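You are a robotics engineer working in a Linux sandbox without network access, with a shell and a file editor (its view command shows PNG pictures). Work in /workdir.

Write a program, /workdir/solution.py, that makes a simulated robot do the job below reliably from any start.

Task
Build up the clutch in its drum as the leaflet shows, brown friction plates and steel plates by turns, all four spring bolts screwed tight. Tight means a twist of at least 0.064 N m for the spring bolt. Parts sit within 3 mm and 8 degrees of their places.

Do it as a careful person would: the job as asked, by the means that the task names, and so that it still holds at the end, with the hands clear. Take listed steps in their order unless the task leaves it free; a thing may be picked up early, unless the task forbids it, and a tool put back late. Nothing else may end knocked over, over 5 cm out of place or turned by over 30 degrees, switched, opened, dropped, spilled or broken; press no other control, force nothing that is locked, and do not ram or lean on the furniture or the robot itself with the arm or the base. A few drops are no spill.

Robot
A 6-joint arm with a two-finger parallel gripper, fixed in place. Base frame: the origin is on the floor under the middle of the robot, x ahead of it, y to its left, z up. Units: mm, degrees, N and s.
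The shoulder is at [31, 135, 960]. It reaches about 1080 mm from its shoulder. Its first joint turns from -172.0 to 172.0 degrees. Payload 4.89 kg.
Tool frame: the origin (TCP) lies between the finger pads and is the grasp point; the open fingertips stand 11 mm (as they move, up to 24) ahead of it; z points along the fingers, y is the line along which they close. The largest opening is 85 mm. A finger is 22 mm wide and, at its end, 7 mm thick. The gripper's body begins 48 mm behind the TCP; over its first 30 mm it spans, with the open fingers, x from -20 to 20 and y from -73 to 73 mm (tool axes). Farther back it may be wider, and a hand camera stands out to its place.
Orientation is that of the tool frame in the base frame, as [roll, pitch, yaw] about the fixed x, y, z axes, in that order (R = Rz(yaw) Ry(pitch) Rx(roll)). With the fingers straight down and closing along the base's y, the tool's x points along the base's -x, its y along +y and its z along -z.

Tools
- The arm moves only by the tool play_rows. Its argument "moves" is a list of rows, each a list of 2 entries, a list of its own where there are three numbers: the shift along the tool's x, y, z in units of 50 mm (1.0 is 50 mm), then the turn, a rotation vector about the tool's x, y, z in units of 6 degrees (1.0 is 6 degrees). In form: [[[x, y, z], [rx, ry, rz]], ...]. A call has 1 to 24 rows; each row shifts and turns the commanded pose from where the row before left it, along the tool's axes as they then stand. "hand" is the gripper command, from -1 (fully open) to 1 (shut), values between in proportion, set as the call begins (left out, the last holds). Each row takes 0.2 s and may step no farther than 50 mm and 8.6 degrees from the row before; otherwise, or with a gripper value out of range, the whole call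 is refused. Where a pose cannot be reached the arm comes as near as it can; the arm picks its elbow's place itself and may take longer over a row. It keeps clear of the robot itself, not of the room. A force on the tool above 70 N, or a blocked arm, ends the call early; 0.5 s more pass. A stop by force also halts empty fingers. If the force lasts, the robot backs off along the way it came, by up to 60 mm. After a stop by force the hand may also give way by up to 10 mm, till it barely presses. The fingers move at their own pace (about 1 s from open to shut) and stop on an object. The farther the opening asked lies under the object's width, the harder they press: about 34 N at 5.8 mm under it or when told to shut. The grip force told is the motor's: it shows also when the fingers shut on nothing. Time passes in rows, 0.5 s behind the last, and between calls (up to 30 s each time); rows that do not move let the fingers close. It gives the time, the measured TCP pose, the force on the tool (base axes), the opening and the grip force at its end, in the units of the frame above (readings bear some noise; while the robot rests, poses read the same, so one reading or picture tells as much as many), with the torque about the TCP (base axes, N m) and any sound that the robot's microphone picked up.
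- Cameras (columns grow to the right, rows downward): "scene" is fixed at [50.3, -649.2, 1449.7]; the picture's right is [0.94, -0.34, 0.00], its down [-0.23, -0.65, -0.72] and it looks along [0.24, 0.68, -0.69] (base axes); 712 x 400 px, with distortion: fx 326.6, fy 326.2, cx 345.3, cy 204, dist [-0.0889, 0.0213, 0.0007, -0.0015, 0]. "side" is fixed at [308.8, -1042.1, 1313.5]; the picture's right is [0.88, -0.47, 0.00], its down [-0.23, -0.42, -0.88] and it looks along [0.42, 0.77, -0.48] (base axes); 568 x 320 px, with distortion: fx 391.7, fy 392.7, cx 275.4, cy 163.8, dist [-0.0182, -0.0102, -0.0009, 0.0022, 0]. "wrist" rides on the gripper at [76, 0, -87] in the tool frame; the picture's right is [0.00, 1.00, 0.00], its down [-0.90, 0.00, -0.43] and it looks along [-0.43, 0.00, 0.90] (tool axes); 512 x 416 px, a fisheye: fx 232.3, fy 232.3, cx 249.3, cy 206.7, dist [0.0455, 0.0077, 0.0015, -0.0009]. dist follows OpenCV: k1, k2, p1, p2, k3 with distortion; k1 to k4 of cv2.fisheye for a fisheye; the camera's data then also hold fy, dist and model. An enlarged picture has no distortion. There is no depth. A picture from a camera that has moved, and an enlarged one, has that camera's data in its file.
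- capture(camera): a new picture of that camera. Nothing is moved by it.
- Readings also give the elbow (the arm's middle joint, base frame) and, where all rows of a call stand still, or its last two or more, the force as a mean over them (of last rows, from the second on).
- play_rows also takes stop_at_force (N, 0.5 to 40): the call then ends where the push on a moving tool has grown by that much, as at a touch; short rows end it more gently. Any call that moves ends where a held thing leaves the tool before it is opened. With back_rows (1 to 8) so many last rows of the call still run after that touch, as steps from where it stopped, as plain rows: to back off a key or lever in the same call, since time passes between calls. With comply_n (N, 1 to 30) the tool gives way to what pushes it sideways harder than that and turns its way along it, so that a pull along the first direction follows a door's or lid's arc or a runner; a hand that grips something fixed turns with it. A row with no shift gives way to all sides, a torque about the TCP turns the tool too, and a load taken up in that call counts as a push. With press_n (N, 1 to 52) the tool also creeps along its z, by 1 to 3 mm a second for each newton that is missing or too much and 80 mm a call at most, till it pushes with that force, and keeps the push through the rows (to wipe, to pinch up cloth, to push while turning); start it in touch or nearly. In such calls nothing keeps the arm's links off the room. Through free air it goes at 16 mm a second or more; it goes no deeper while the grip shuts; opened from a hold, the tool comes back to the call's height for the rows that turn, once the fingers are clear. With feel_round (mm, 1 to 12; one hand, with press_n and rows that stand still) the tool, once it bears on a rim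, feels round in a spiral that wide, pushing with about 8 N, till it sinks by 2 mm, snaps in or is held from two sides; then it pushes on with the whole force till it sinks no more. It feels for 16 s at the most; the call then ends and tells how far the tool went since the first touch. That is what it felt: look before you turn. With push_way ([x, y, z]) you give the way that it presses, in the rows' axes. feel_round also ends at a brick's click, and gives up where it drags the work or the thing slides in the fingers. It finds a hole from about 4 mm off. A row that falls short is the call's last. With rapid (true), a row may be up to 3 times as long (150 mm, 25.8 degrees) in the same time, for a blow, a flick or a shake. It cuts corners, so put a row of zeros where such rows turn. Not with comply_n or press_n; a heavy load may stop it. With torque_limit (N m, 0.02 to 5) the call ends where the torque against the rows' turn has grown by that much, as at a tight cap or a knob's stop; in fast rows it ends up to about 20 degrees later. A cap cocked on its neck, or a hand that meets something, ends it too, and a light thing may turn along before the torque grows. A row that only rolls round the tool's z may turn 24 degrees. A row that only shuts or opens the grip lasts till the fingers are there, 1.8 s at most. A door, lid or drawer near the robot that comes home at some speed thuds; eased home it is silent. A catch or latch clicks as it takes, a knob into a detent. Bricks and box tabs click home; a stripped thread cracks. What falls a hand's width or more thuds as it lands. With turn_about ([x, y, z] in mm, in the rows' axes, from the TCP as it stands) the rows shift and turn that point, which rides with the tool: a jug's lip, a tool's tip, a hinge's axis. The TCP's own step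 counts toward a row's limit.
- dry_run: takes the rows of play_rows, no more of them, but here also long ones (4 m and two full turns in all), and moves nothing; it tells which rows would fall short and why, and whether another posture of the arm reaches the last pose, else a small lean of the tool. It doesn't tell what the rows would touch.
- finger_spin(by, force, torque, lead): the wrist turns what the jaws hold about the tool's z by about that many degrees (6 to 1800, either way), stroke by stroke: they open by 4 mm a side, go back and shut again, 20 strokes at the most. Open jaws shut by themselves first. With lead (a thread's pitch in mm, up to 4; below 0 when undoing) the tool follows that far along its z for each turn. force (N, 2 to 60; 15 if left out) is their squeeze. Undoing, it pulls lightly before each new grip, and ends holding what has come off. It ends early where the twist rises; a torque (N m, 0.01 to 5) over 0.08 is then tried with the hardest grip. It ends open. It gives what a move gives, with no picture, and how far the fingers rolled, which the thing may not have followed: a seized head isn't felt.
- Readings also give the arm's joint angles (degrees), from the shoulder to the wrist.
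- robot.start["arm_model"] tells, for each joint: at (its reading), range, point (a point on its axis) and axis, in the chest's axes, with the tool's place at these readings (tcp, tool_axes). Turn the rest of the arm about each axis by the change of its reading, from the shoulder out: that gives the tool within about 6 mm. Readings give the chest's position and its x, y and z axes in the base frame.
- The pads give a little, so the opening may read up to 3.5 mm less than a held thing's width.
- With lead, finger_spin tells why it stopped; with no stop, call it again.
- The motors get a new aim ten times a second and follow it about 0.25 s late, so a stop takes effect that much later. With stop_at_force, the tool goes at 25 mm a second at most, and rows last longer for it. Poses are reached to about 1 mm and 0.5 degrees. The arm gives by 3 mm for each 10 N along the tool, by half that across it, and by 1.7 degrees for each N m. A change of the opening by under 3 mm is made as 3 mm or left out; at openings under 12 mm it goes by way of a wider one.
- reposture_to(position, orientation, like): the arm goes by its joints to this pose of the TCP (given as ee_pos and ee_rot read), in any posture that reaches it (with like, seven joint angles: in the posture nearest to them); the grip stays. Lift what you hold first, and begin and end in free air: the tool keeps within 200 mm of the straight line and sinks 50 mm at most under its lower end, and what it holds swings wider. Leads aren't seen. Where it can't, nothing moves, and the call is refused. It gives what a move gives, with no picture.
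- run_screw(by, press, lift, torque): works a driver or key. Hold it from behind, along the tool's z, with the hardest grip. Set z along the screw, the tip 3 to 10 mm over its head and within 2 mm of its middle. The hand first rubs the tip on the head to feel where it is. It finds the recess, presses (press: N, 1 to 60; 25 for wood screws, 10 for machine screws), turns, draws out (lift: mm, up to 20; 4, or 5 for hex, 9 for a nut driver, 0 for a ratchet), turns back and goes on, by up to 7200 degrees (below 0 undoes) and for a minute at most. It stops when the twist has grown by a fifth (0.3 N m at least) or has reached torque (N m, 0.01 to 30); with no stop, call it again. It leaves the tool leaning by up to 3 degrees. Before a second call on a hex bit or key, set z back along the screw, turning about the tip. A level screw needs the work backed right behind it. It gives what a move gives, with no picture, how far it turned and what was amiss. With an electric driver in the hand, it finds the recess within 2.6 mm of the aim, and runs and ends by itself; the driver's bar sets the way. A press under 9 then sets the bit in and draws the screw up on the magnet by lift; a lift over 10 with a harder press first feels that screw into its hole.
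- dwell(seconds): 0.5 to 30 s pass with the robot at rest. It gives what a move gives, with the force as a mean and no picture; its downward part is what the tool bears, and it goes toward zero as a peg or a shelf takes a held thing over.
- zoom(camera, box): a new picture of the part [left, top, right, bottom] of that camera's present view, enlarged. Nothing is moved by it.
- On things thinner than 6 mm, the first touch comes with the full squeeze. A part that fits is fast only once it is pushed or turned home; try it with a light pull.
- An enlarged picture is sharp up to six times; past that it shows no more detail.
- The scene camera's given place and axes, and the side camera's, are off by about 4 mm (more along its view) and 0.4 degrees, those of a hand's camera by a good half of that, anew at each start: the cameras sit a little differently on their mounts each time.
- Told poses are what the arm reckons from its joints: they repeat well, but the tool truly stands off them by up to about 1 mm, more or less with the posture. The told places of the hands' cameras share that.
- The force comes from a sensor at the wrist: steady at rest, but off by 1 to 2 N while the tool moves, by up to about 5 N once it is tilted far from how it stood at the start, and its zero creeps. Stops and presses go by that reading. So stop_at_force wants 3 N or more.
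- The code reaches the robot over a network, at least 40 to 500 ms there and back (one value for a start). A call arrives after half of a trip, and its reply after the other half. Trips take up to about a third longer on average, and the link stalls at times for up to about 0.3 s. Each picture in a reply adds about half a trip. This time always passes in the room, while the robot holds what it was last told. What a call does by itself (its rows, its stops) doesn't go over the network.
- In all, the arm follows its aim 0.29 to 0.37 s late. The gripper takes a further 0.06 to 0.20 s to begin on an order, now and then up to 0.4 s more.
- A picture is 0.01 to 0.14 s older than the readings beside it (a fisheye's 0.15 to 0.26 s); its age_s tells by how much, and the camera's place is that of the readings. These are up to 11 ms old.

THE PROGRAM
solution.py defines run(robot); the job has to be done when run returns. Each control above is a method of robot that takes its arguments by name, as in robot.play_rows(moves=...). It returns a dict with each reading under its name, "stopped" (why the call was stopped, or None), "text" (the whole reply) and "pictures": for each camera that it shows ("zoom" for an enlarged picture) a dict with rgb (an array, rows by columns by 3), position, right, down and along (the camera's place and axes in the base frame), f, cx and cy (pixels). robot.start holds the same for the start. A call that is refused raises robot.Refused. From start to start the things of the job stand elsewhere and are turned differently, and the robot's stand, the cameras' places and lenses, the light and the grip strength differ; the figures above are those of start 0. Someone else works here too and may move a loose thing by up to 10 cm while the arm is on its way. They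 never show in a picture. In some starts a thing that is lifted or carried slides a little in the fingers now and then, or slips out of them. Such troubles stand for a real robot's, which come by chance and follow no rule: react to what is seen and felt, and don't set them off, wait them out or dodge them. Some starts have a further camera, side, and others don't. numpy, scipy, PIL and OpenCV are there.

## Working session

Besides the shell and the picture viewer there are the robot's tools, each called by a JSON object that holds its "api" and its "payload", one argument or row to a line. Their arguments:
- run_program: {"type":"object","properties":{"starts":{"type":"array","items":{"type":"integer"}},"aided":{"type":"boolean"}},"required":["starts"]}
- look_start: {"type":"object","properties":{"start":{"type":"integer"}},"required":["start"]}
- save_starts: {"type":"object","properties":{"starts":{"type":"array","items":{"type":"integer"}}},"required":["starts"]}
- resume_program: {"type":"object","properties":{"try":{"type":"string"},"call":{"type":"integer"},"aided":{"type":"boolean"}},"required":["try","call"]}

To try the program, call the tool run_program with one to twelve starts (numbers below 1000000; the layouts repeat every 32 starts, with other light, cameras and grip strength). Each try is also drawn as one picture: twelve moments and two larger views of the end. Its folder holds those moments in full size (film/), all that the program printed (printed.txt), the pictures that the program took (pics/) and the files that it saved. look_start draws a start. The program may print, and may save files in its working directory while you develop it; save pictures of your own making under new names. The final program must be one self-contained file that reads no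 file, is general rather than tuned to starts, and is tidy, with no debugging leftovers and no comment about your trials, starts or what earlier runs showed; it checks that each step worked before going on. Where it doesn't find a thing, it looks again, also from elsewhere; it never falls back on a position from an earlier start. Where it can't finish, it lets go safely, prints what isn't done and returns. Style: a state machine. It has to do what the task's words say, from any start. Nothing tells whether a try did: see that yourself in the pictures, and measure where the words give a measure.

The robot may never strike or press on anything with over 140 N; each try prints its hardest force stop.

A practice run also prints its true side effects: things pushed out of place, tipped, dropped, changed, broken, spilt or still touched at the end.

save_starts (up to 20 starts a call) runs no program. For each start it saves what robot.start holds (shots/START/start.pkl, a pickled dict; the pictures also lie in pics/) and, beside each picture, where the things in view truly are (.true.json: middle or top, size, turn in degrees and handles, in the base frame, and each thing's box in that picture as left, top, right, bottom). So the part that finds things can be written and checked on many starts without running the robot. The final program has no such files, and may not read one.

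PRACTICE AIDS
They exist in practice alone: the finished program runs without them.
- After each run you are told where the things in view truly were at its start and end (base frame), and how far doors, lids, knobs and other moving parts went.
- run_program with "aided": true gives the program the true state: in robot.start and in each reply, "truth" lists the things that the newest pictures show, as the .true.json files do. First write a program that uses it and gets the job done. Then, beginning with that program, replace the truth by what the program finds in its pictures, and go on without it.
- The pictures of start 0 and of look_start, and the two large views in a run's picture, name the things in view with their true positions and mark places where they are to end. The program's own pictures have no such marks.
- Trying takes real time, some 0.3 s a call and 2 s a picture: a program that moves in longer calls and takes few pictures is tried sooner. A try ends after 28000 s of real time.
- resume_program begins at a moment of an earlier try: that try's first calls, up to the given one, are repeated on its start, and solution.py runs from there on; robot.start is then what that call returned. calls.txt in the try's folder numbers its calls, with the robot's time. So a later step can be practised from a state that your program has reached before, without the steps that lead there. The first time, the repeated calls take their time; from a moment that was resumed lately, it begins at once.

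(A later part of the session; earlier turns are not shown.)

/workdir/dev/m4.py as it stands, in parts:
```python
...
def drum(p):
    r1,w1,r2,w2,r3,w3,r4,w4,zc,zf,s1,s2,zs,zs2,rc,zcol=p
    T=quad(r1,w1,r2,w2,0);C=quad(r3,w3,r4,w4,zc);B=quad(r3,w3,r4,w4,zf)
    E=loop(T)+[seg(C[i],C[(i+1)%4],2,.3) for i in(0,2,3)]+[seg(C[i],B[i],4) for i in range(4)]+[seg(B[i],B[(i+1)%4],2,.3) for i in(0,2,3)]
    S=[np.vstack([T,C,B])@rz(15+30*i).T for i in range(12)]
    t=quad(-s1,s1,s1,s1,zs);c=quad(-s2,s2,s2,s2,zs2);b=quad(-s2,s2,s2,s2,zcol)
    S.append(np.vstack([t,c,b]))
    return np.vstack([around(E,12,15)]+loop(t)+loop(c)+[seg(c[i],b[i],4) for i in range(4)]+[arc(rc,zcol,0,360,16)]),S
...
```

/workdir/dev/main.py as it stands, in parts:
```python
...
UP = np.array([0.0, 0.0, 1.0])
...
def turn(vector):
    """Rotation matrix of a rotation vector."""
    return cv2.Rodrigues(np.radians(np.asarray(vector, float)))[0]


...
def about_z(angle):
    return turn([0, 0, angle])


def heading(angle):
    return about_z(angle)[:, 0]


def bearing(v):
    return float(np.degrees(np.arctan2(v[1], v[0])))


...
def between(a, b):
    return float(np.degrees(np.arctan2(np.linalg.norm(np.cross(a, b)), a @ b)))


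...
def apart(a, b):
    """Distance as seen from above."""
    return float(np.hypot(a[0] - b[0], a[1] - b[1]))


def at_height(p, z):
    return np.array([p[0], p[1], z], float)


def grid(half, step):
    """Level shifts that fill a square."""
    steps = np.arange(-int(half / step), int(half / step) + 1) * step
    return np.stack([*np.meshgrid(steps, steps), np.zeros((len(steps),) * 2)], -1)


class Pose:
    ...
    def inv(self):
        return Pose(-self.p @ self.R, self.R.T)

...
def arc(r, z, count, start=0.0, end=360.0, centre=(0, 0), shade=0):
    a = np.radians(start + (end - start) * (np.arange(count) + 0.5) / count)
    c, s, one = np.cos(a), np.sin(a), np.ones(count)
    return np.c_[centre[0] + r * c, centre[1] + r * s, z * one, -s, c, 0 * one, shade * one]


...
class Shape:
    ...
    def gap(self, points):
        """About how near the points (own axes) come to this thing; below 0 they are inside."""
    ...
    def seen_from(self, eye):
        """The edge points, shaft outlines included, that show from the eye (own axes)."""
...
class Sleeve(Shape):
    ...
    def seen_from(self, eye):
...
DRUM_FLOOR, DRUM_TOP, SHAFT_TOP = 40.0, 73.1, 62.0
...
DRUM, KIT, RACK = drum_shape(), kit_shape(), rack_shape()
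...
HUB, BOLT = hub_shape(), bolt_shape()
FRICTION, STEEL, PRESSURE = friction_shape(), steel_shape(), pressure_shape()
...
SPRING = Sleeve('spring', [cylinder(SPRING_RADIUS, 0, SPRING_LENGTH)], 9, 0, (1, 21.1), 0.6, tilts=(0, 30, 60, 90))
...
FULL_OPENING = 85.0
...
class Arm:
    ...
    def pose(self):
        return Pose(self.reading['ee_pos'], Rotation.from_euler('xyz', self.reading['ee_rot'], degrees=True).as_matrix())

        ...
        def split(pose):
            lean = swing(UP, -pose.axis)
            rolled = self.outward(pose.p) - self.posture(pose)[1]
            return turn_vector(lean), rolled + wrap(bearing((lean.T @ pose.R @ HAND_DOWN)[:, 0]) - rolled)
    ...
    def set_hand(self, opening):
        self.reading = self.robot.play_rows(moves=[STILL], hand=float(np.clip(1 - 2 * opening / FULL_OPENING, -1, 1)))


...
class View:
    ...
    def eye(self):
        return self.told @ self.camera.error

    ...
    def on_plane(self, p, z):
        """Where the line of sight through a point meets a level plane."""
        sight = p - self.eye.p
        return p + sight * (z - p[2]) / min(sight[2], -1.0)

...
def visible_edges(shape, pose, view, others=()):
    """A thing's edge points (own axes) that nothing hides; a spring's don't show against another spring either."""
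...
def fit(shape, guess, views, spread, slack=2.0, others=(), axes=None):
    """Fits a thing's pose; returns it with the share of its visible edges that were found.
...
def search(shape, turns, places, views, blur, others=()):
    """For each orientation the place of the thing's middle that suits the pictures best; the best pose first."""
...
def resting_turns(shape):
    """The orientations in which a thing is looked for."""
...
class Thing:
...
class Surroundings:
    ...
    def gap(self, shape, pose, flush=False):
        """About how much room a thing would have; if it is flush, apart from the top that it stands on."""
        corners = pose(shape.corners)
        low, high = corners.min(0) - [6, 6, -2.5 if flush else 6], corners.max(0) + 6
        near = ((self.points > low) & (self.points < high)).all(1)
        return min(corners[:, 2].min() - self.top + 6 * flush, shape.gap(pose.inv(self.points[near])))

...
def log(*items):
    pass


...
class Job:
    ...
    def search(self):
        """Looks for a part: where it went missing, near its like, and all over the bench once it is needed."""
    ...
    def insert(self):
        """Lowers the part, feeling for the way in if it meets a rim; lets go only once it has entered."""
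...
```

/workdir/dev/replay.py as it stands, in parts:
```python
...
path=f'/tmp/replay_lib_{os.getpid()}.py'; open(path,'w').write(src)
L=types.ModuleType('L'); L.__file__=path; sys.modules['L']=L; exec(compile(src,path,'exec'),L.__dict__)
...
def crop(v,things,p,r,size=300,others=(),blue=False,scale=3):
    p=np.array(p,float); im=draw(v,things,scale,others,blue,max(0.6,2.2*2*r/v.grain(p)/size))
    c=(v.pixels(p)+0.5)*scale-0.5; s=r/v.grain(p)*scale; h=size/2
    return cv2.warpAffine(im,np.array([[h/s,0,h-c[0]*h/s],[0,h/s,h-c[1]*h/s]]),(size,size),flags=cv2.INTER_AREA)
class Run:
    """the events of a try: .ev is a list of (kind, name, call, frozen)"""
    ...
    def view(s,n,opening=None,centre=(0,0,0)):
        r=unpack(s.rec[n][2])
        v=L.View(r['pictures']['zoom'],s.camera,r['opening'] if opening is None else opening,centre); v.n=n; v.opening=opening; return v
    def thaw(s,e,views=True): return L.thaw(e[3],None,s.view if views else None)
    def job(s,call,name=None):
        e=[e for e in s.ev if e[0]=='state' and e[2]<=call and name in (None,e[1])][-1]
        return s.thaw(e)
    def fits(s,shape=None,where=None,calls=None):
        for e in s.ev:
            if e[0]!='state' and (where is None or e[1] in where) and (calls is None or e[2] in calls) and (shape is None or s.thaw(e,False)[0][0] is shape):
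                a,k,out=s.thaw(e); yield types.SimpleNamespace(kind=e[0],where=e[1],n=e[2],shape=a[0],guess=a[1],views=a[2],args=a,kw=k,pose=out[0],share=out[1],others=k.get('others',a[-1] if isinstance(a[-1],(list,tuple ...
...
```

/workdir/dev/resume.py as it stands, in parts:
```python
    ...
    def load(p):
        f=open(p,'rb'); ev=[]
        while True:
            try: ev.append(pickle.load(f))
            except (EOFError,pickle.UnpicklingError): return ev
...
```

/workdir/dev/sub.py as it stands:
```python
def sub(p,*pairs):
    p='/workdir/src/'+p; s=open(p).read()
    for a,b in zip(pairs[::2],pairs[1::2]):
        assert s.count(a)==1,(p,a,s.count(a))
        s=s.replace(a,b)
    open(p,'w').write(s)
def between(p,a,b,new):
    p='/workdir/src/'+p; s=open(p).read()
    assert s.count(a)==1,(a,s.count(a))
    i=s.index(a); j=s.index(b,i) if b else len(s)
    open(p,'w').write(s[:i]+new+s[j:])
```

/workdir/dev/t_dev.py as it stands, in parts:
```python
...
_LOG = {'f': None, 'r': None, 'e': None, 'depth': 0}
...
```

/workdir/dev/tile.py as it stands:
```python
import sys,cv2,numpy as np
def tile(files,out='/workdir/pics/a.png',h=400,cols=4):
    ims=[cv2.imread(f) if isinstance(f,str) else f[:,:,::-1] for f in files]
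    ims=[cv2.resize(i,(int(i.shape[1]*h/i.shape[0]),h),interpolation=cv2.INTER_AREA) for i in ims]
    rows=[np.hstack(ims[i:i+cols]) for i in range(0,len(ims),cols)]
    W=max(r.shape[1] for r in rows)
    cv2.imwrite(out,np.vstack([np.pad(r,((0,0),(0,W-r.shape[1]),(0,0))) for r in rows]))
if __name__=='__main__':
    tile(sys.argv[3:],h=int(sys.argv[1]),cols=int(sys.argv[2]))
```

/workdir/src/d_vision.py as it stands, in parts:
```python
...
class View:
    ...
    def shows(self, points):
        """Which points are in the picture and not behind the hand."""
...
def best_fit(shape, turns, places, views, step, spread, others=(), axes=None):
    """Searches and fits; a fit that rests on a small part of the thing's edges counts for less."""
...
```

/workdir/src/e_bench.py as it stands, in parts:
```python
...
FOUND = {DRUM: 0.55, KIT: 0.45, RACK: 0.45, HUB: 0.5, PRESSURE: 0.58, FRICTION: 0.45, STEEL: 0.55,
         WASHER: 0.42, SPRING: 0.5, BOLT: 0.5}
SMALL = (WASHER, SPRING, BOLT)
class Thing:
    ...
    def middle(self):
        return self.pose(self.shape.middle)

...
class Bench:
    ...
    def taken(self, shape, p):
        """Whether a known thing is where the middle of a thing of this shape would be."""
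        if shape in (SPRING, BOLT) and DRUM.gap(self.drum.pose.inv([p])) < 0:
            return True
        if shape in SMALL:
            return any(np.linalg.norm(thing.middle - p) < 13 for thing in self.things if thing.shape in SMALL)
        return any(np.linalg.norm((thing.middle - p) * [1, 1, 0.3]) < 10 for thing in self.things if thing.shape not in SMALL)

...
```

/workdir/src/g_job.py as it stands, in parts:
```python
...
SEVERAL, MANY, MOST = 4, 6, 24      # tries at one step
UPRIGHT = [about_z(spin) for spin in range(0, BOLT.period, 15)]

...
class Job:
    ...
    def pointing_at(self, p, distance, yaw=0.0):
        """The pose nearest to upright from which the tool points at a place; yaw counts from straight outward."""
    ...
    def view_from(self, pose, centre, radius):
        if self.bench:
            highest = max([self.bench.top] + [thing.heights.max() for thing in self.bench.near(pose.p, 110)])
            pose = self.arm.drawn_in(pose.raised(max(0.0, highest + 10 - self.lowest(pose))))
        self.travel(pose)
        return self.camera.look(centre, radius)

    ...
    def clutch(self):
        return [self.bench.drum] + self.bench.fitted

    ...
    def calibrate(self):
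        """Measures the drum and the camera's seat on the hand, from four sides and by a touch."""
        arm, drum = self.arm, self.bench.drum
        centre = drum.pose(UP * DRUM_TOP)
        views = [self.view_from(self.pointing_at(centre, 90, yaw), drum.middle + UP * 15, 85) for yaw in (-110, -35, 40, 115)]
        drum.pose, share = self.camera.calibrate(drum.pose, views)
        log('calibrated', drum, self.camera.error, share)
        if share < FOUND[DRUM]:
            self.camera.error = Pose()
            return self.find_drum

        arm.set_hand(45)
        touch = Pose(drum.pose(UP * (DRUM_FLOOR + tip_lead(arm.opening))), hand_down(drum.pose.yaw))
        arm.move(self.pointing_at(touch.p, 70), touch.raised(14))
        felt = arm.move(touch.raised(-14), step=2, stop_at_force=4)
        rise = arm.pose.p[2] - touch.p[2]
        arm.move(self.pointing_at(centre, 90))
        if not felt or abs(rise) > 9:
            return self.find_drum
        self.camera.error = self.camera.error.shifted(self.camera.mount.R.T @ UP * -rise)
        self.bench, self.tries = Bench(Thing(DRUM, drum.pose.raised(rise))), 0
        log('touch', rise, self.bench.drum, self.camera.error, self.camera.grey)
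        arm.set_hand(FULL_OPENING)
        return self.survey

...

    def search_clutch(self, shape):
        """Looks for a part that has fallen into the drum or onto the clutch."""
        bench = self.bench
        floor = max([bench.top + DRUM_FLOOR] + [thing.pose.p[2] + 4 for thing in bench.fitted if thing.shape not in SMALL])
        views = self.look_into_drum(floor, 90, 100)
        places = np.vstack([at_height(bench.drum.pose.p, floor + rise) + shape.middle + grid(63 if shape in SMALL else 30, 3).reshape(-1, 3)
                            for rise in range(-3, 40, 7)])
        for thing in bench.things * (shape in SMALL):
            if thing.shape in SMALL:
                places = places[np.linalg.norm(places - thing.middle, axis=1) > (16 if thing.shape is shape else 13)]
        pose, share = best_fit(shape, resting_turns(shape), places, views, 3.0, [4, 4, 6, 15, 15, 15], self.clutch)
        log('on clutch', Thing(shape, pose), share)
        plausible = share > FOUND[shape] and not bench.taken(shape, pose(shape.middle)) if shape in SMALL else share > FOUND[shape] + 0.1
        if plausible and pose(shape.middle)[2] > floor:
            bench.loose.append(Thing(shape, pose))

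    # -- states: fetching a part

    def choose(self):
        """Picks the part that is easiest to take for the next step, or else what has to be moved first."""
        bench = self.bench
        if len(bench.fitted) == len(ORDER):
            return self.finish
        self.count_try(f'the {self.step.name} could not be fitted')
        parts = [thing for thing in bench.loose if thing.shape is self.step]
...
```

```bash
cd /workdir; cat > /tmp/v5.py <<'E'
import sys; sys.path.insert(0,'/workdir/dev')
from replay import *
L._LOG['f']=sys.stdout
ims=[]
for run,call in (('048_start325',41),('044_start335',110),('045_start320',5)):
    R=Run(run)
    f=[f for f in R.fits(None,('measure_loose',),[call])][-1]
    L.log(run,L.Thing(f.shape,f.pose),f.share)
    for v in f.views: ims.append(crop(v,[L.Thing(f.shape,f.pose)],f.pose(f.shape.middle),32,400))
cv2.imwrite('/tmp/v1.png',np.vstack([np.hstack(ims[0::2]),np.hstack(ims[1::2])])[...,::-1])
E
python3 /tmp/v5.py; ls runs/047_start333/film
```

```text
 048_start325 <bolt [755.5 -75.1 744.1] y39 t8.2> 0.24
 044_start335 <bolt [660.9 -163.4 751.2] y-48 t175.9> 0.27
 045_start320 <washer [718.4 -220.5 746.4] y-0 t15.8> 0.77
00_0s.png
01_52s.png
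02_99s.png
03_187s.png
04_315s.png
05_483s.png
06_665s.png
07_952s.png
08_1197s.png
09_1484s.png
10_1738s.png
11_2126s.png
```

View /tmp/v1.png

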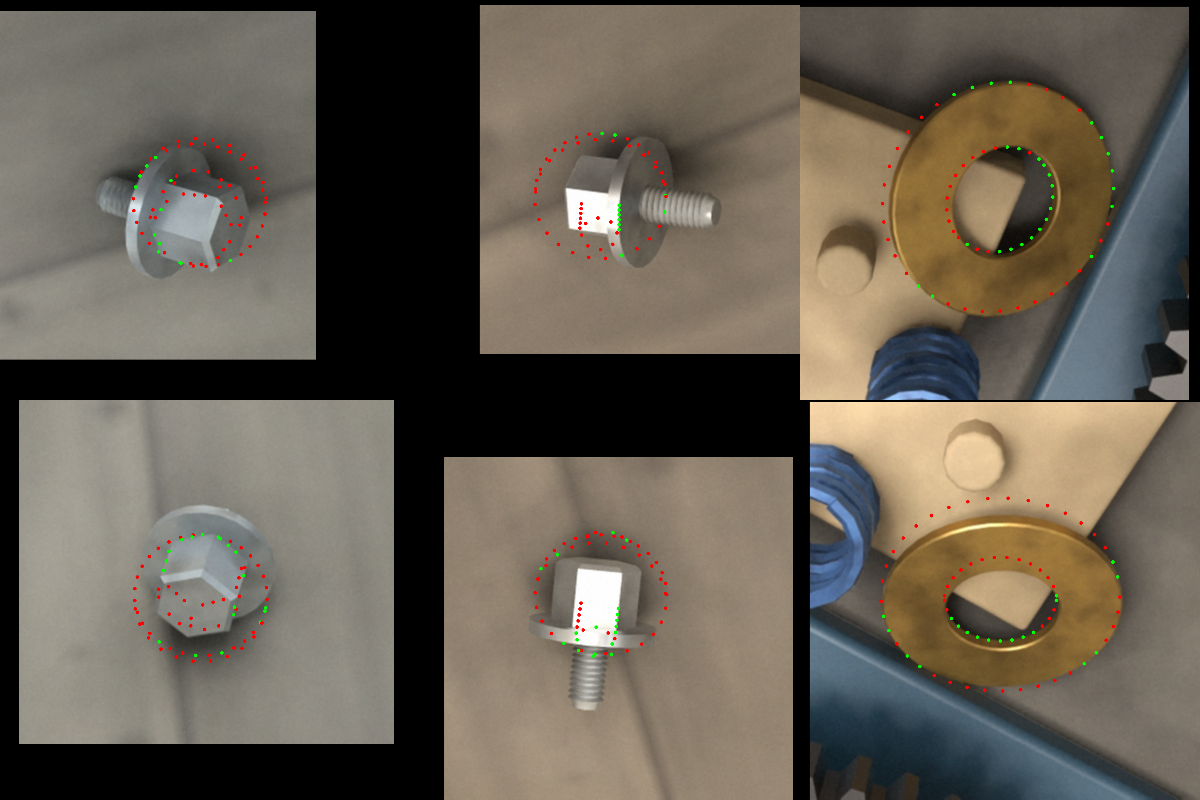

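```bash
cd /workdir; cat > /tmp/v6.py <<'E'
import sys,time; sys.path.insert(0,'/workdir/dev')
from replay import *
L._LOG['f']=sys.stdout
for run,call in (('048_start325',41),('044_start335',110)):
    R=Run(run)
    f=[f for f in R.fits(None,('measure_loose',),[call])][-1]
    shape,spot,views,turns,wide,deep,others=f.args
    step=2.0
    heights = spot[2] + L.grid(deep, 2.5 * step)[0, :, 0]
    places = np.vstack([views[0].on_plane(spot, z) + L.grid(wide, step).reshape(-1, 3) for z in heights])
    L.log(run,spot,heights,len(turns),len(places))
    t=time.time(); S=L.search(shape,turns,places,views,0.6*step,others); print(time.time()-t)
    for sc,p in S[:14]:
        q,s=L.fit(shape,p,views,[4,4,6,15,15,15],3.0,others)
        L.log(sc,L.Thing(shape,p),L.bearing(p.axis),'->',L.Thing(shape,q),L.bearing(q.axis),s,[len(L.visible_edges(shape,p,v,others)) for v in views])
E
python3 /tmp/v6.py; grep "identify.*<bolt" runs/048_start325/log.txt | head -12 | cut -c1-140
```

```text
 048_start325 [751.3 -81.2 747.8] [742.8 747.8 752.8] 80 243
0.3241150379180908
 0.37 <bolt [755.3 -75.8 742.8] y30 t0.0> 0.00 -> <bolt [755.5 -75.1 744.1] y39 t8.2> -112.06 0.24 (75, 77)
 0.36 <bolt [755.3 -75.8 742.8] y0 t0.0> 0.00 -> <bolt [755.4 -75.1 744.4] y-8 t3.9> -87.76 0.23 (76, 78)
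 0.36 <bolt [755.3 -75.8 742.8] y15 t0.0> 0.00 -> <bolt [755.5 -75.0 744.4] y-16 t5.6> -99.02 0.23 (76, 77)
 0.36 <bolt [751.3 -76.6 752.8] y-19 t180.0> 30.00 -> <bolt [752.9 -75.9 756.4] y-0 t161.5> 14.98 0.29 (60, 61)
 0.36 <bolt [751.3 -76.6 752.8] y-4 t180.0> 15.00 -> <bolt [753.0 -75.9 756.6] y-24 t157.5> -1.43 0.26 (61, 60)
 0.35 <bolt [751.3 -76.6 752.8] y11 t180.0> 0.00 -> <bolt [753.2 -76.1 756.1] y-8 t158.9> -1.23 0.28 (60, 60)
 0.35 <bolt [751.3 -76.6 752.8] y-34 t180.0> 45.00 -> <bolt [753.4 -76.1 756.6] y-57 t161.2> 2.49 0.27 (61, 61)
 0.35 <bolt [753.3 -77.8 742.8] y45 t0.0> 0.00 -> <bolt [754.7 -78.7 744.2] y32 t12.0> -154.84 0.31 (76, 77)
 0.31 <bolt [753.3 -80.6 752.8] y110 t54.0> 80.00 -> <bolt [753.7 -80.4 748.2] y99 t52.6> 72.82 0.68 (78, 73)
 0.30 <bolt [755.3 -81.2 747.8] y80 t54.0> 80.00 -> <bolt [753.8 -80.3 748.1] y99 t52.5> 73.11 0.62 (79, 73)
 0.28 <bolt [751.3 -79.2 747.8] y90 t54.0> 60.00 -> <bolt [753.7 -80.4 748.2] y99 t52.7> 72.40 0.70 (80, 71)
 0.27 <bolt [753.3 -79.8 742.8] y170 t54.0> 140.00 -> <bolt [754.8 -80.8 743.7] y148 t64.4> 133.18 0.25 (69, 75)
 0.26 <bolt [751.3 -77.2 747.8] y60 t54.0> 60.00 -> <bolt [751.7 -78.4 746.9] y51 t46.9> 58.62 0.26 (82, 73)
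 0.26 <bolt [757.3 -78.6 752.8] y160 t54.0> 160.00 -> <bolt [756.0 -78.8 747.1] y164 t37.1> 157.82 0.32 (72, 79)
 044_start335 [660.9 -156.1 750.2] [745.2 750.2 755.2] 80 243
0.3295869827270508
 0.39 <bolt [660.9 -164.1 750.2] y-4 t180.0> 15.00 -> <bolt [660.9 -163.4 749.9] y77 t178.9> -140.13 0.22 (60, 64)
 0.39 <bolt [660.9 -164.1 750.2] y11 t180.0> 0.00 -> <bolt [661.6 -163.9 749.2] y-9 t178.8> 171.95 0.09 (61, 64)
 0.38 <bolt [660.9 -164.1 750.2] y-34 t180.0> 45.00 -> <bolt [660.9 -163.4 751.2] y-48 t175.9> 179.48 0.27 (60, 64)
 0.37 <bolt [660.9 -164.1 750.2] y-19 t180.0> 30.00 -> <bolt [661.7 -163.8 749.0] y-67 t177.7> -18.31 0.22 (61, 64)
 0.33 <bolt [660.6 -163.0 745.2] y30 t0.0> 0.00 -> <bolt [659.4 -160.6 744.3] y42 t11.5> -88.94 0.25 (76, 71)
 0.30 <bolt [660.6 -163.0 745.2] y45 t0.0> 0.00 -> <bolt [659.2 -161.2 745.2] y52 t16.1> -40.84 0.25 (76, 70)
 0.30 <bolt [660.6 -163.0 745.2] y15 t0.0> 0.00 -> <bolt [659.5 -160.7 743.8] y42 t10.8> -90.46 0.27 (76, 71)
 0.28 <bolt [660.6 -163.0 745.2] y0 t0.0> 0.00 -> <bolt [660.8 -161.1 744.3] y-11 t11.0> -93.10 0.20 (76, 71)
 0.28 <bolt [660.9 -164.1 750.2] y-100 t54.0> -100.00 -> <bolt [661.0 -162.6 749.8] y-112 t63.5> -105.30 0.16 (84, 77)
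 0.28 <bolt [660.6 -161.0 745.2] y-40 t54.0> -40.00 -> <bolt [661.2 -161.8 744.7] y-59 t45.5> -34.21 0.22 (80, 76)
 0.27 <bolt [662.6 -161.0 745.2] y-120 t54.0> -120.00 -> <bolt [661.4 -161.3 746.4] y-123 t58.4> -112.73 0.21 (80, 75)
 0.26 <bolt [664.6 -161.0 745.2] y160 t114.0> 160.00 -> <bolt [664.6 -160.2 744.4] y156 t103.7> 159.37 0.21 (75, 72)
 0.26 <bolt [662.9 -164.1 750.2] y-90 t54.0> -120.00 -> <bolt [663.0 -164.3 749.6] y-97 t58.6> -124.36 0.19 (81, 75)
 0.26 <bolt [666.6 -157.0 745.2] y140 t114.0> 140.00 -> <bolt [667.1 -157.1 746.5] y135 t113.8> 139.63 0.24 (74, 69)
#46 t2068 identify [754.3 -81.2 759.5] <bolt [753.3 -73.5 751.6] y107 t175.7> 0.42 2
#59 t2105 identify [619.0 -172.6 759.5] <bolt [614.3 -176.3 757.5] y-125 t54.3> 0.42 2
#59 t2105 identify [752.0 -74.6 759.5] <bolt [753.3 -75.6 746.4] y17 t173.2> 0.48 2
#63 t2114 identify [756.0 -82.4 759.5] <bolt [755.2 -74.0 745.4] y33 t7.9> 0.45 2
#63 t2114 identify [839.0 -118.4 759.5] <bolt [841.7 -106.6 773.7] y-1 t11.8> 0.18 2
#67 t2124 identify [752.8 -72.9 759.5] <bolt [753.2 -75.2 749.1] y-5 t174.5> 0.48 2
#75 t2143 identify [630.3 -278.3 759.5] <bolt [631.9 -284.8 748.0] y-137 t48.7> 0.33 2
#83 t2161 identify [876.0 -84.2 759.5] <bolt [877.0 -89.2 745.3] y-55 t112.3> 0.21 2
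#87 t2170 identify [1070.8 36.5 759.5] <bolt [1078.0 34.7 744.5] y-174 t121.0> 0.58 2
#87 t2170 identify [1006.8 145.5 759.5] <bolt [1007.1 141.9 745.1] y-140 t112.3> 0.19 2
#103 t2208 identify [639.5 -368.1 759.5] <bolt [631.5 -375.7 750.5] y85 t113.2> 0.46 2
#103 t2208 identify [642.5 -412.1 759.5] <bolt [638.9 -417.1 754.4] y-149 t175.2> 0.32 2
```

View /workdir/runs/047_start333/film/11_2126s.png

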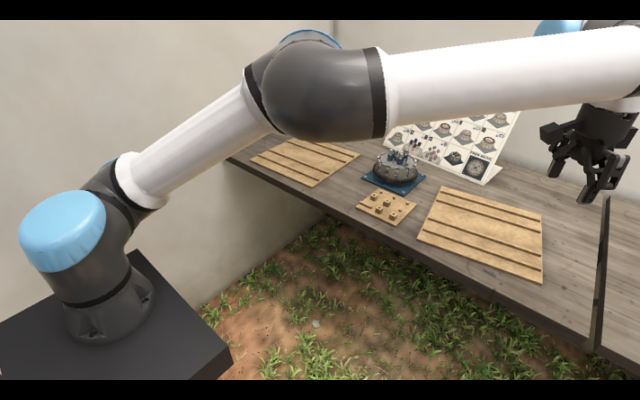

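```bash
cd /workdir; cat > /tmp/mk.py <<'E'
import sys,time; sys.path.insert(0,'/workdir/dev')
from replay import *
# cases: (run, kind, index of event, true middle, true axis)
cases=[]
for r in sorted(glob.glob('runs/03[158]_*')+glob.glob('runs/04[3-8]*')):
    run=r.split('/')[1]; R=Run(run)
    F=[]
    for i,e in enumerate(R.ev):
        if e[0]=='state': continue
        a,k,out=R.thaw(e,False)
        if a[0] is L.BOLT: F.append((i,e[0],e[1],e[2],a,out))
    good=[(i,n,out[0]) for i,kind,w,n,a,out in F if w in('locate','measure_loose') and out[1]>0.58 and out[0].tilt>35]
    seen=[]
    for i,n,p in good:
        m=p(L.BOLT.middle)
        if any(np.linalg.norm(m-q)<3 for q in seen): continue
        seen.append(m)
        cases.append((run,'close',i,m,p.axis))
        prev=[j for j,kind,w,n2,a,out in F if w=='discover' and j<i and L.apart(a[1],m)<16]
        for j in prev[-2:]: cases.append((run,'far',j,m,p.axis))
R=Run('048_start325'); m=np.array([753.7,-80.4,748.2]); ax=L.about_z(72.6)@L.turn([0,52.6,0])@L.UP
for i,e in enumerate(R.ev):
    if e[0]=='identify' and e[2]>=41:
        a,k,out=R.thaw(e,False)
        if a[0] is L.BOLT and L.apart(a[1],m)<16: cases.append(('048_start325','close' if e[2]==41 else 'far',i,m,ax))
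pickle.dump(cases,open('/tmp/cases.pkl','wb'))
print(len(cases),sum(c[1]=='far' for c in cases),[round(L.between(c[4],L.UP)) for c in cases if c[1]=='close'])
E
time python3 /tmp/mk.py
cat > /tmp/ev.py <<'E'
import sys,time; sys.path.insert(0,'/workdir/dev')
from replay import *
from multiprocessing import Pool
cases=pickle.load(open('/tmp/cases.pkl','rb'))
exec(open('/tmp/variants.py').read())
names=sys.argv[1:]
def one(run):
    R=Run(run); out=[]
    for c in cases:
        if c[0]!=run: continue
        e=R.ev[c[2]]; a,k,o=R.thaw(e); m,ax=c[3],c[4]; rng=np.random.default_rng(c[2])
        if c[1]=='close':
            views=a[2]; others=a[-1]
            if len(views)<2: continue
            jobs=[(L.BOLT,m+rng.uniform(-1,1,3)*[5,5,3],views,L.resting_turns(L.BOLT),9,8,others) for _ in range(2)]
        else: jobs=[a]
        for a in jobs:
            row=[]
            for n in names:
                t=time.process_time(); p,s=VARIANTS[n](*a)
                row.append((np.linalg.norm(p(L.BOLT.middle)-m)<3.5 and L.between(p.axis,ax)<14,s,time.process_time()-t))
            out.append((c[1],run,e[2],L.between(ax,L.UP),row))
    return out
if __name__=='__main__':
    cv2.setNumThreads(1)
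    with Pool(2) as p: A=sum(p.map(one,sorted({c[0] for c in cases}),1),[])
    for k in ('close','far'):
        M=np.array([a[4] for a in A if a[0]==k],float)
        print(k,len(M),names,'right',M[...,0].sum(0),'right&found',(M[...,0]*(M[...,1]>0.5)).sum(0),'wrong&found',((1-M[...,0])*(M[...,1]>0.5)).sum(0),'time',M[...,2].mean(0).round(2))
    for a in A:
        if not (a[4][-1][0] and a[4][-1][1]>0.5): print(a[0],a[1],a[2],round(a[3]),[(int(r[0]),round(r[1],2)) for r in a[4]])
E
cat > /tmp/variants.py <<'E'
def make(dz,per,blur=0.6,step_max=2.0,turns2=None):
    def ident(shape,spot,views,turns,wide,deep,others=()):
        step=float(np.clip(wide/3,1.0,step_max))
        heights=spot[2]+L.grid(deep,dz*step)[0,:,0]
        places=np.vstack([views[0].on_plane(spot,z)+L.grid(wide,step).reshape(-1,3) for z in heights])
        S=L.search(shape,turns2 or turns,places,views,blur*step,others); C=[]; cnt={}
        for sc,p in S:
            t=round(p.tilt); cnt[t]=cnt.get(t,0)+1
            if cnt[t]<=(1 if t%180==0 else per): C.append(p)
        fits=[]
        for p in C:
            pose,share=L.fit(shape,p,views,[4,4,6,15,15,15],1.5*step,others)
            seen=max(len(L.visible_edges(shape,pose,v,others))/len(shape.seen_from(pose.inv(v.eye.p))) for v in views)
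            fits.append((pose,share*min(1,seen/0.4)))
        pose,share=max(fits,key=lambda f:f[1])
        return max((pose,share),L.fit(shape,pose,views,[4,4,6,15,15,15],1.5*step,others),key=lambda f:f[1]*(1 if f[0] is pose else 1.0*(seen_ok(shape,f[0],views,others))))
    return ident
def seen_ok(shape,pose,views,others):
    return min(1,max(len(L.visible_edges(shape,pose,v,others))/len(shape.seen_from(pose.inv(v.eye.p))) for v in views)/0.4)
VARIANTS={'old':L.identify,'a':make(2.5,3),'b':make(1.25,3),'c':make(1.25,3,0.35),'d':make(1.25,6,0.35),'e':make(1.25,6)}
E
time python3 /tmp/ev.py old a b c
```

```text
54 24 [113, 52, 53, 54, 113, 52, 180, 53, 180, 53, 113, 53, 180, 53, 54, 51, 113, 112, 179, 180, 113, 52, 53, 113, 180, 113, 52, 179, 113, 53]
close 60 ['old', 'a', 'b', 'c'] right [28. 54. 53. 56.] right&found [28. 54. 53. 56.] wrong&found [4. 4. 4. 4.] time [0.37 0.42 0.65 0.68]
far 24 ['old', 'a', 'b', 'c'] right [ 8. 15. 14. 19.] right&found [ 8. 15. 14. 19.] wrong&found [6. 5. 6. 5.] time [0.39 0.42 0.66 0.71]
close 031_start239 465 180 [(0, 0.82), (0, 0.82), (0, 0.82), (0, 0.82)]
close 031_start239 465 180 [(0, 0.82), (0, 0.82), (0, 0.82), (0, 0.82)]
far 031_start239 30 180 [(0, 0.89), (0, 0.89), (0, 0.89), (0, 0.89)]
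close 035_start260 418 180 [(0, 0.79), (0, 0.79), (0, 0.79), (0, 0.79)]
close 035_start260 418 180 [(0, 0.78), (0, 0.78), (0, 0.78), (0, 0.77)]
far 035_start260 30 180 [(0, 0.84), (0, 0.86), (0, 0.85), (0, 0.85)]
far 035_start260 440 51 [(0, 0.57), (0, 0.58), (0, 0.58), (0, 0.58)]
far 043_start330 556 180 [(0, 0.7), (0, 0.74), (0, 0.75), (0, 0.75)]
far 044_start335 132 52 [(0, 0.35), (0, 0.52), (0, 0.53), (0, 0.6)]
real	0m5.297s
user	0m2.448s
sys	0m1.542s

real	1m40.587s
user	3m2.532s
sys	0m0.521s
```

```bash
cd /workdir; cat > /tmp/e5.py <<'E'
import sys; sys.path.insert(0,'/workdir/dev')
from sub import *
between('d_vision.py',"def best_fit(",None,'''def best_fit(shape, turns, places, views, step, spread, others=(), axes=None):
    """Searches, and fits the likeliest poses of each tilt; a fit that rests on a small part of the edges counts for less."""
    def fitted(guess):
        pose, share = fit(shape, guess, views, spread, 1.5 * step, others, axes)
        seen = max(len(visible_edges(shape, pose, view, others)) / len(shape.seen_from(pose.inv(view.eye.p))) for view in views)
        return pose, share * min(1.0, seen / 0.4)
    by_tilt = {}
    for _, pose in search(shape, turns, places, views, (0.35 if shape is BOLT else 0.6) * step, others):
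        by_tilt.setdefault(round(pose.tilt / 30), []).append(pose)
    best = max((fitted(pose) for poses in by_tilt.values() for pose in poses[:3]), key=lambda found: found[1])
    return max(best, fitted(best[0]), key=lambda found: found[1])


def identify(shape, spot, views, turns, wide, deep, others=()):
    """The best fit of a thing whose middle is `wide` across and `deep` along the first view's sight of a spot."""
    step = float(np.clip(wide / 3, 1.0, 2.0))
    heights = spot[2] + grid(deep, (1.25 if shape is BOLT else 2.5) * step)[0, :, 0]
    places = np.vstack([views[0].on_plane(spot, z) + grid(wide, step).reshape(-1, 3) for z in heights])
    spread = [4, 4, 6, 15, 15, 15] if shape.radius < 17 else [4, 4, 6, 5, 5, 5]
    return best_fit(shape, turns, places, views, step, spread, others)
''')
E
python3 /tmp/e5.py; python3 /tmp/ev.py old | head -3; cat > /tmp/v7.py <<'E'
import sys; sys.path.insert(0,'/workdir/dev')
from replay import *
R=Run('047_start333'); b=R.job(14).bench
zs=[n for n in range(1,227) if R.rec[n][0]=='zoom']
ims=[]
for n in zs:
    v=R.view(n,60,b.drum.middle)
    if v.eye.inv(b.drum.middle)[2]>20 and v.shows(b.drum.middle+L.arc(70,0,8)[:,:3]).mean()>0.8: ims.append(crop(v,[],b.drum.middle,150,480))
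print(len(ims)); ims=ims[:6]+ims[-2:]
cv2.imwrite('/tmp/v1.png',np.vstack([np.hstack(ims[:4]),np.hstack(ims[4:8])])[...,::-1])
E
python3 /tmp/v7.py; grep "identify.*<bolt" runs/047_start333/log.txt | awk '$(NF-1)>0.3' | cut -c1-130 | head -20
```

```text
close 60 ['old'] right [56.] right&found [56.] wrong&found [4.] time [0.55]
far 24 ['old'] right [19.] right&found [19.] wrong&found [5.] time [0.57]
close 031_start239 465 180 [(0, 0.82)]
12
#38 t1669 identify [1070.8 -338.4 759.5] <bolt [1069.9 -346.0 752.3] y-1 t55.3> 0.43 2
#42 t1679 identify [846.5 -43.3 759.5] <bolt [848.1 -45.8 747.3] y31 t18.6> 0.36 2
#54 t1706 identify [625.7 -239.8 759.5] <bolt [632.7 -233.6 759.8] y-65 t57.7> 0.48 2
#62 t1724 identify [634.8 -336.5 759.5] <bolt [637.1 -338.7 753.5] y-134 t174.6> 0.34 2
#62 t1724 identify [633.8 -320.5 759.5] <bolt [633.7 -332.0 742.3] y81 t169.5> 0.38 2
#86 t1784 identify [643.9 -436.2 759.5] <bolt [635.9 -439.4 748.5] y-134 t178.2> 0.39 2
#86 t1784 identify [628.9 -457.2 759.5] <bolt [625.5 -469.7 747.2] y39 t116.0> 0.37 2
#113 t1852 identify [649.0 -529.0 759.5] <bolt [645.6 -535.2 744.3] y23 t110.6> 0.32 2
#150 t1942 identify [1071.8 -352.4 759.5] <bolt [1075.5 -351.3 743.6] y25 t62.7> 0.36 2
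#150 t1942 identify [1069.8 -335.4 759.5] <bolt [1077.5 -332.0 743.7] y-3 t62.8> 0.34 2
#174 t1996 identify [598.8 -282.5 759.5] <bolt [596.0 -276.8 747.0] y-1 t118.5> 0.39 2
#186 t2026 identify [1067.9 -356.1 759.5] <bolt [1059.2 -352.2 771.6] y10 t60.1> 0.35 2
#225 t2122 identify [634.0 -640.0 759.5] <bolt [624.1 -637.6 751.1] y-97 t114.5> 0.34 2
#225 t2122 identify [630.0 -621.0 759.5] <bolt [627.9 -615.5 752.3] y-131 t116.3> 0.41 2
#225 t2122 identify [597.0 -539.0 759.5] <bolt [597.6 -544.6 751.3] y-152 t176.3> 0.33 2
```

View /tmp/v1.png

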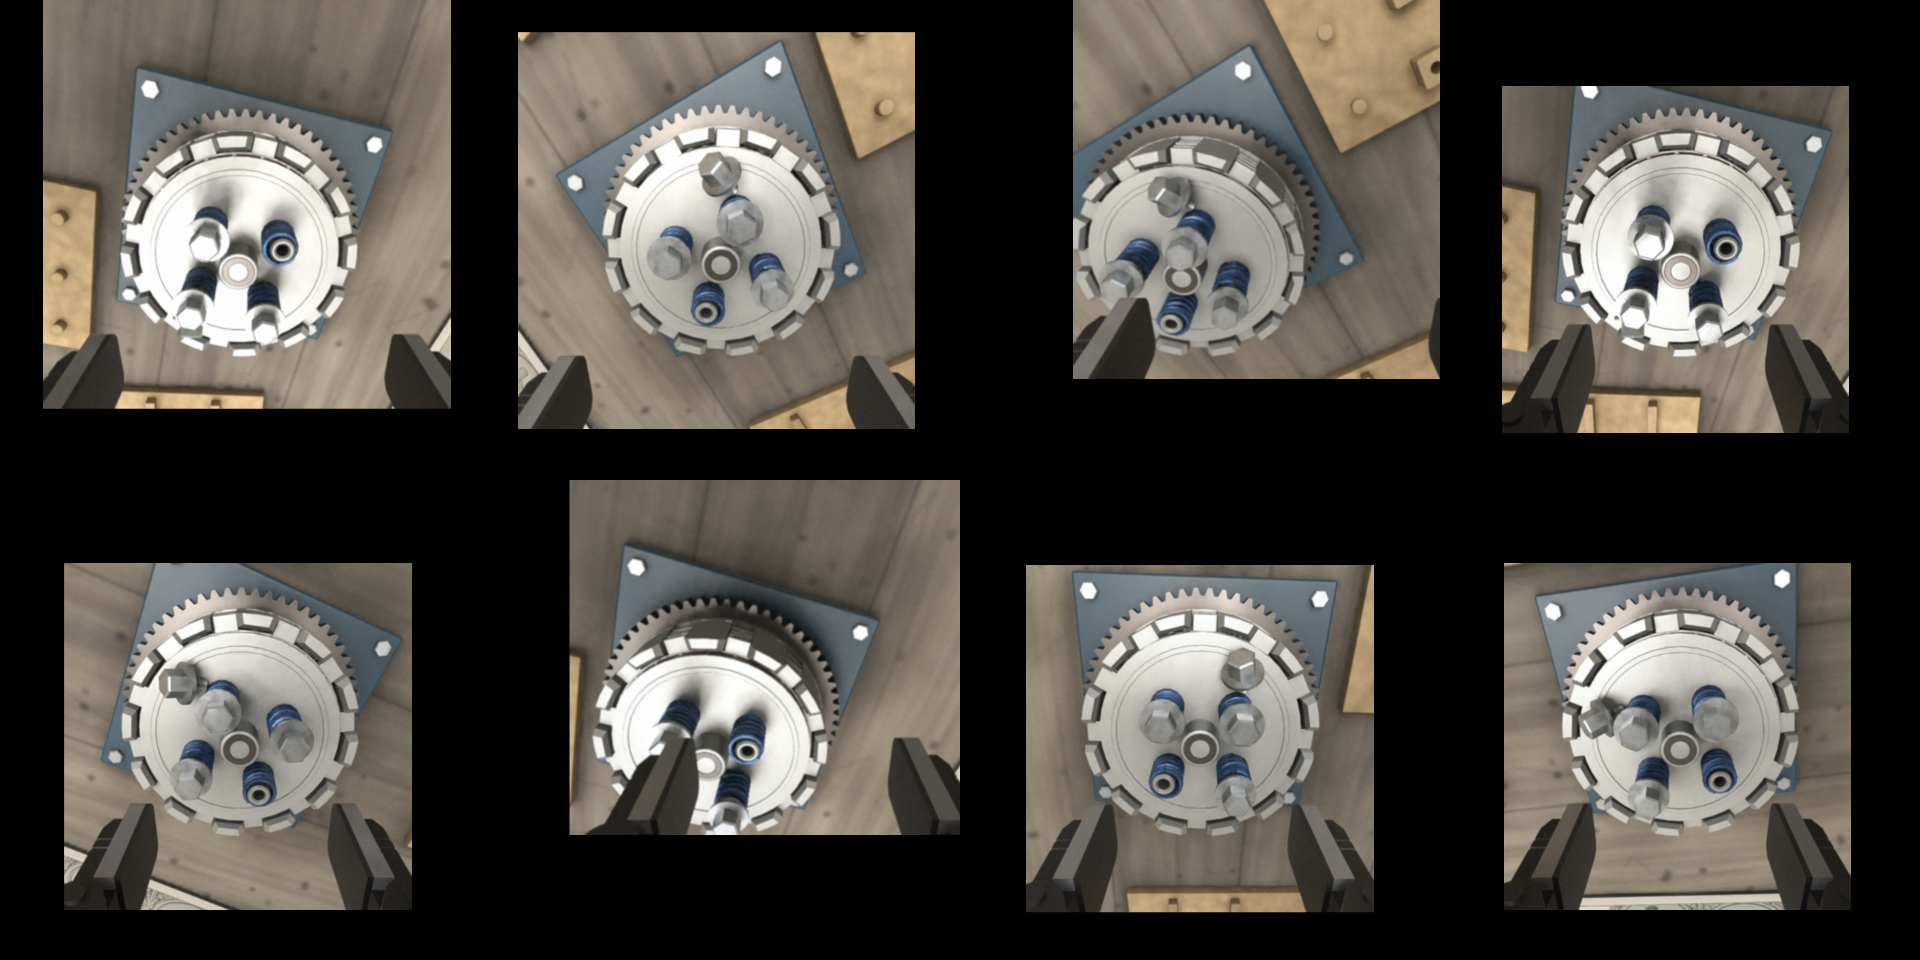

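```bash
cd /workdir; cat > /tmp/e6.py <<'E'
import sys; sys.path.insert(0,'/workdir/dev')
from sub import *
between('g_job.py',"    def search_clutch(self, shape):","    # -- states: fetching a part",'''    def search_clutch(self, shape):
        """Looks for a part that has fallen into the drum or onto the clutch."""
        centre = self.bench.drum.pose(UP * DRUM_TOP)
        self.arm.set_hand(FULL_OPENING)
        self.bench.discover_on_clutch(shape, [self.view_from(self.pointing_at(centre, 100, yaw), centre, 90) for yaw in ALL_ROUND])

''')
sub('g_job.py',"for yaw in (-110, -35, 40, 115)]","for yaw in ALL_ROUND]",
"UPRIGHT = [","ALL_ROUND = (-110, -35, 40, 115)    # yaws of the hand that show a thing from four sides\nUPRIGHT = [")
sub('e_bench.py',"""        if shape in (SPRING, BOLT) and DRUM.gap(self.drum.pose.inv([p])) < 0:
            return True
""","""        solid = [self.drum] + [thing for thing in self.fitted if thing.shape is PRESSURE]
        if shape in (SPRING, BOLT) and any(thing.shape.gap(thing.pose.inv([p])) < 0 for thing in solid):
            return True
""")
open('/workdir/src/e_bench.py','a').write('''
    def discover_on_clutch(self, shape, views):
        """Adds a thing of this shape that has fallen into the drum or onto the clutch, if the views show one."""
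        floor = max([self.top + DRUM_FLOOR] + [thing.pose.p[2] + 4 for thing in self.fitted if thing.shape not in SMALL])
        small = shape in SMALL
        half, step, climb = (18, 2.0, 3.0) if shape is BOLT else (18, 3.0, 7.0) if small else (30, 3.0, 7.0)
        patch = np.vstack([UP * z + grid(half, step).reshape(-1, 3) for z in np.arange(-3, 40, climb)])
        found = []
        for spot in [0] + [42 * heading(way) for way in range(0, 360, 45)] * small:
            places = at_height(self.drum.pose.p, floor) + spot + patch + shape.middle * (shape not in (SPRING, BOLT)) + 9 * UP * (shape in (SPRING, BOLT))
            for thing in self.fitted * small:
                if thing.shape in (SPRING, BOLT):
                    places = places[np.linalg.norm(places - thing.middle, axis=1) > 14]
            pose, share = best_fit(shape, resting_turns(shape), places, views, step, [4, 4, 6, 15, 15, 15], [self.drum] + self.fitted)
            thing = Thing(shape, pose)
            log('on clutch', thing, share)
            if thing.middle[2] > floor and not (small and self.taken(shape, thing.middle)):
                found.append((share, thing))
        share, thing = max(found, key=lambda item: item[0], default=(0, None))
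        if share > FOUND[shape] + 0.1 * (not small):
            self.loose.append(thing)
''')
E
python3 /tmp/e6.py; cat > /tmp/t5.py <<'E'
import sys,time; sys.path.insert(0,'/workdir/dev')
from replay import *
L._LOG['f']=sys.stdout
for run,calls,shape in (('047_start333',(12,14,124,126),L.BOLT),('044_start335',(207,209,321,323),L.BOLT),('043_start328',(685,687,811,813),L.SPRING)):
    R=Run(run); b=R.job(calls[1]).bench
    views=[R.view(n,60,b.drum.pose(L.UP*L.DRUM_TOP)) for n in calls]
    L.log(run,[L.bearing(v.eye.p-b.drum.middle) for v in views])
    t=time.time(); b.discover_on_clutch(shape,views); print(time.time()-t)
E
python3 /tmp/t5.py
```

```text
 047_start333 (104.17, -157.42, -88.66, 173.87)
 on clutch <bolt [921.7 -116.9 817.7] y-168 t49.9> 0.44
 on clutch <bolt [948.0 -102.9 826.6] y20 t58.2> 0.28
 on clutch <bolt [947.9 -101.0 825.7] y24 t58.6> 0.32
 on clutch <bolt [930.7 -92.0 838.2] y71 t58.8> 0.26
 on clutch <bolt [896.7 -99.6 846.2] y28 t3.6> 0.31
 on clutch <bolt [894.0 -133.0 850.1] y27 t6.6> 0.25
 on clutch <bolt [899.0 -152.7 817.2] y-62 t55.0> 0.55
 on clutch <bolt [899.5 -155.4 818.6] y15 t8.6> 0.35
 on clutch <bolt [933.1 -134.1 847.2] y-178 t174.9> 0.27
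88.09148693084717
 044_start335 (92.14, -167.44, 151.63, -106.72)
 on clutch <bolt [823.3 -216.0 818.2] y162 t52.7> 0.41
 on clutch <bolt [847.8 -228.7 829.8] y-7 t58.0> 0.33
 on clutch <bolt [836.1 -195.7 848.5] y122 t175.2> 0.35
 on clutch <bolt [806.1 -181.9 813.8] y-146 t171.8> 0.33
 on clutch <bolt [798.8 -197.2 847.7] y1 t5.8> 0.27
 on clutch <bolt [797.5 -231.7 848.3] y3 t3.0> 0.24
 on clutch <bolt [799.1 -231.8 846.0] y21 t6.5> 0.29
 on clutch <bolt [826.5 -273.3 811.9] y104 t115.8> 0.26
 on clutch <bolt [847.8 -228.7 829.8] y-8 t57.9> 0.33
88.88515973091125
 043_start328 (95.36, -163.70, 94.95, -164.62)
 on clutch <spring [888.9 -232.9 822.1] y-1 t1.4> 0.80
 on clutch <spring [922.7 -230.7 810.5] y-8 t58.8> 0.43
 on clutch <spring [922.9 -200.9 809.5] y9 t63.5> 0.32
 on clutch <spring [853.0 -196.8 821.3] y-7 t2.5> 1.00
 on clutch <spring [852.9 -196.9 821.2] y13 t2.2> 0.96
 on clutch <spring [828.5 -210.3 820.6] y-156 t83.4> 0.67
 on clutch <spring [849.3 -233.8 837.1] y-167 t22.1> 0.58
 on clutch <spring [850.7 -237.2 835.4] y-105 t37.7> 0.31
 on clutch <spring [889.6 -236.6 823.5] y48 t32.4> 0.76
25.315769910812378
```

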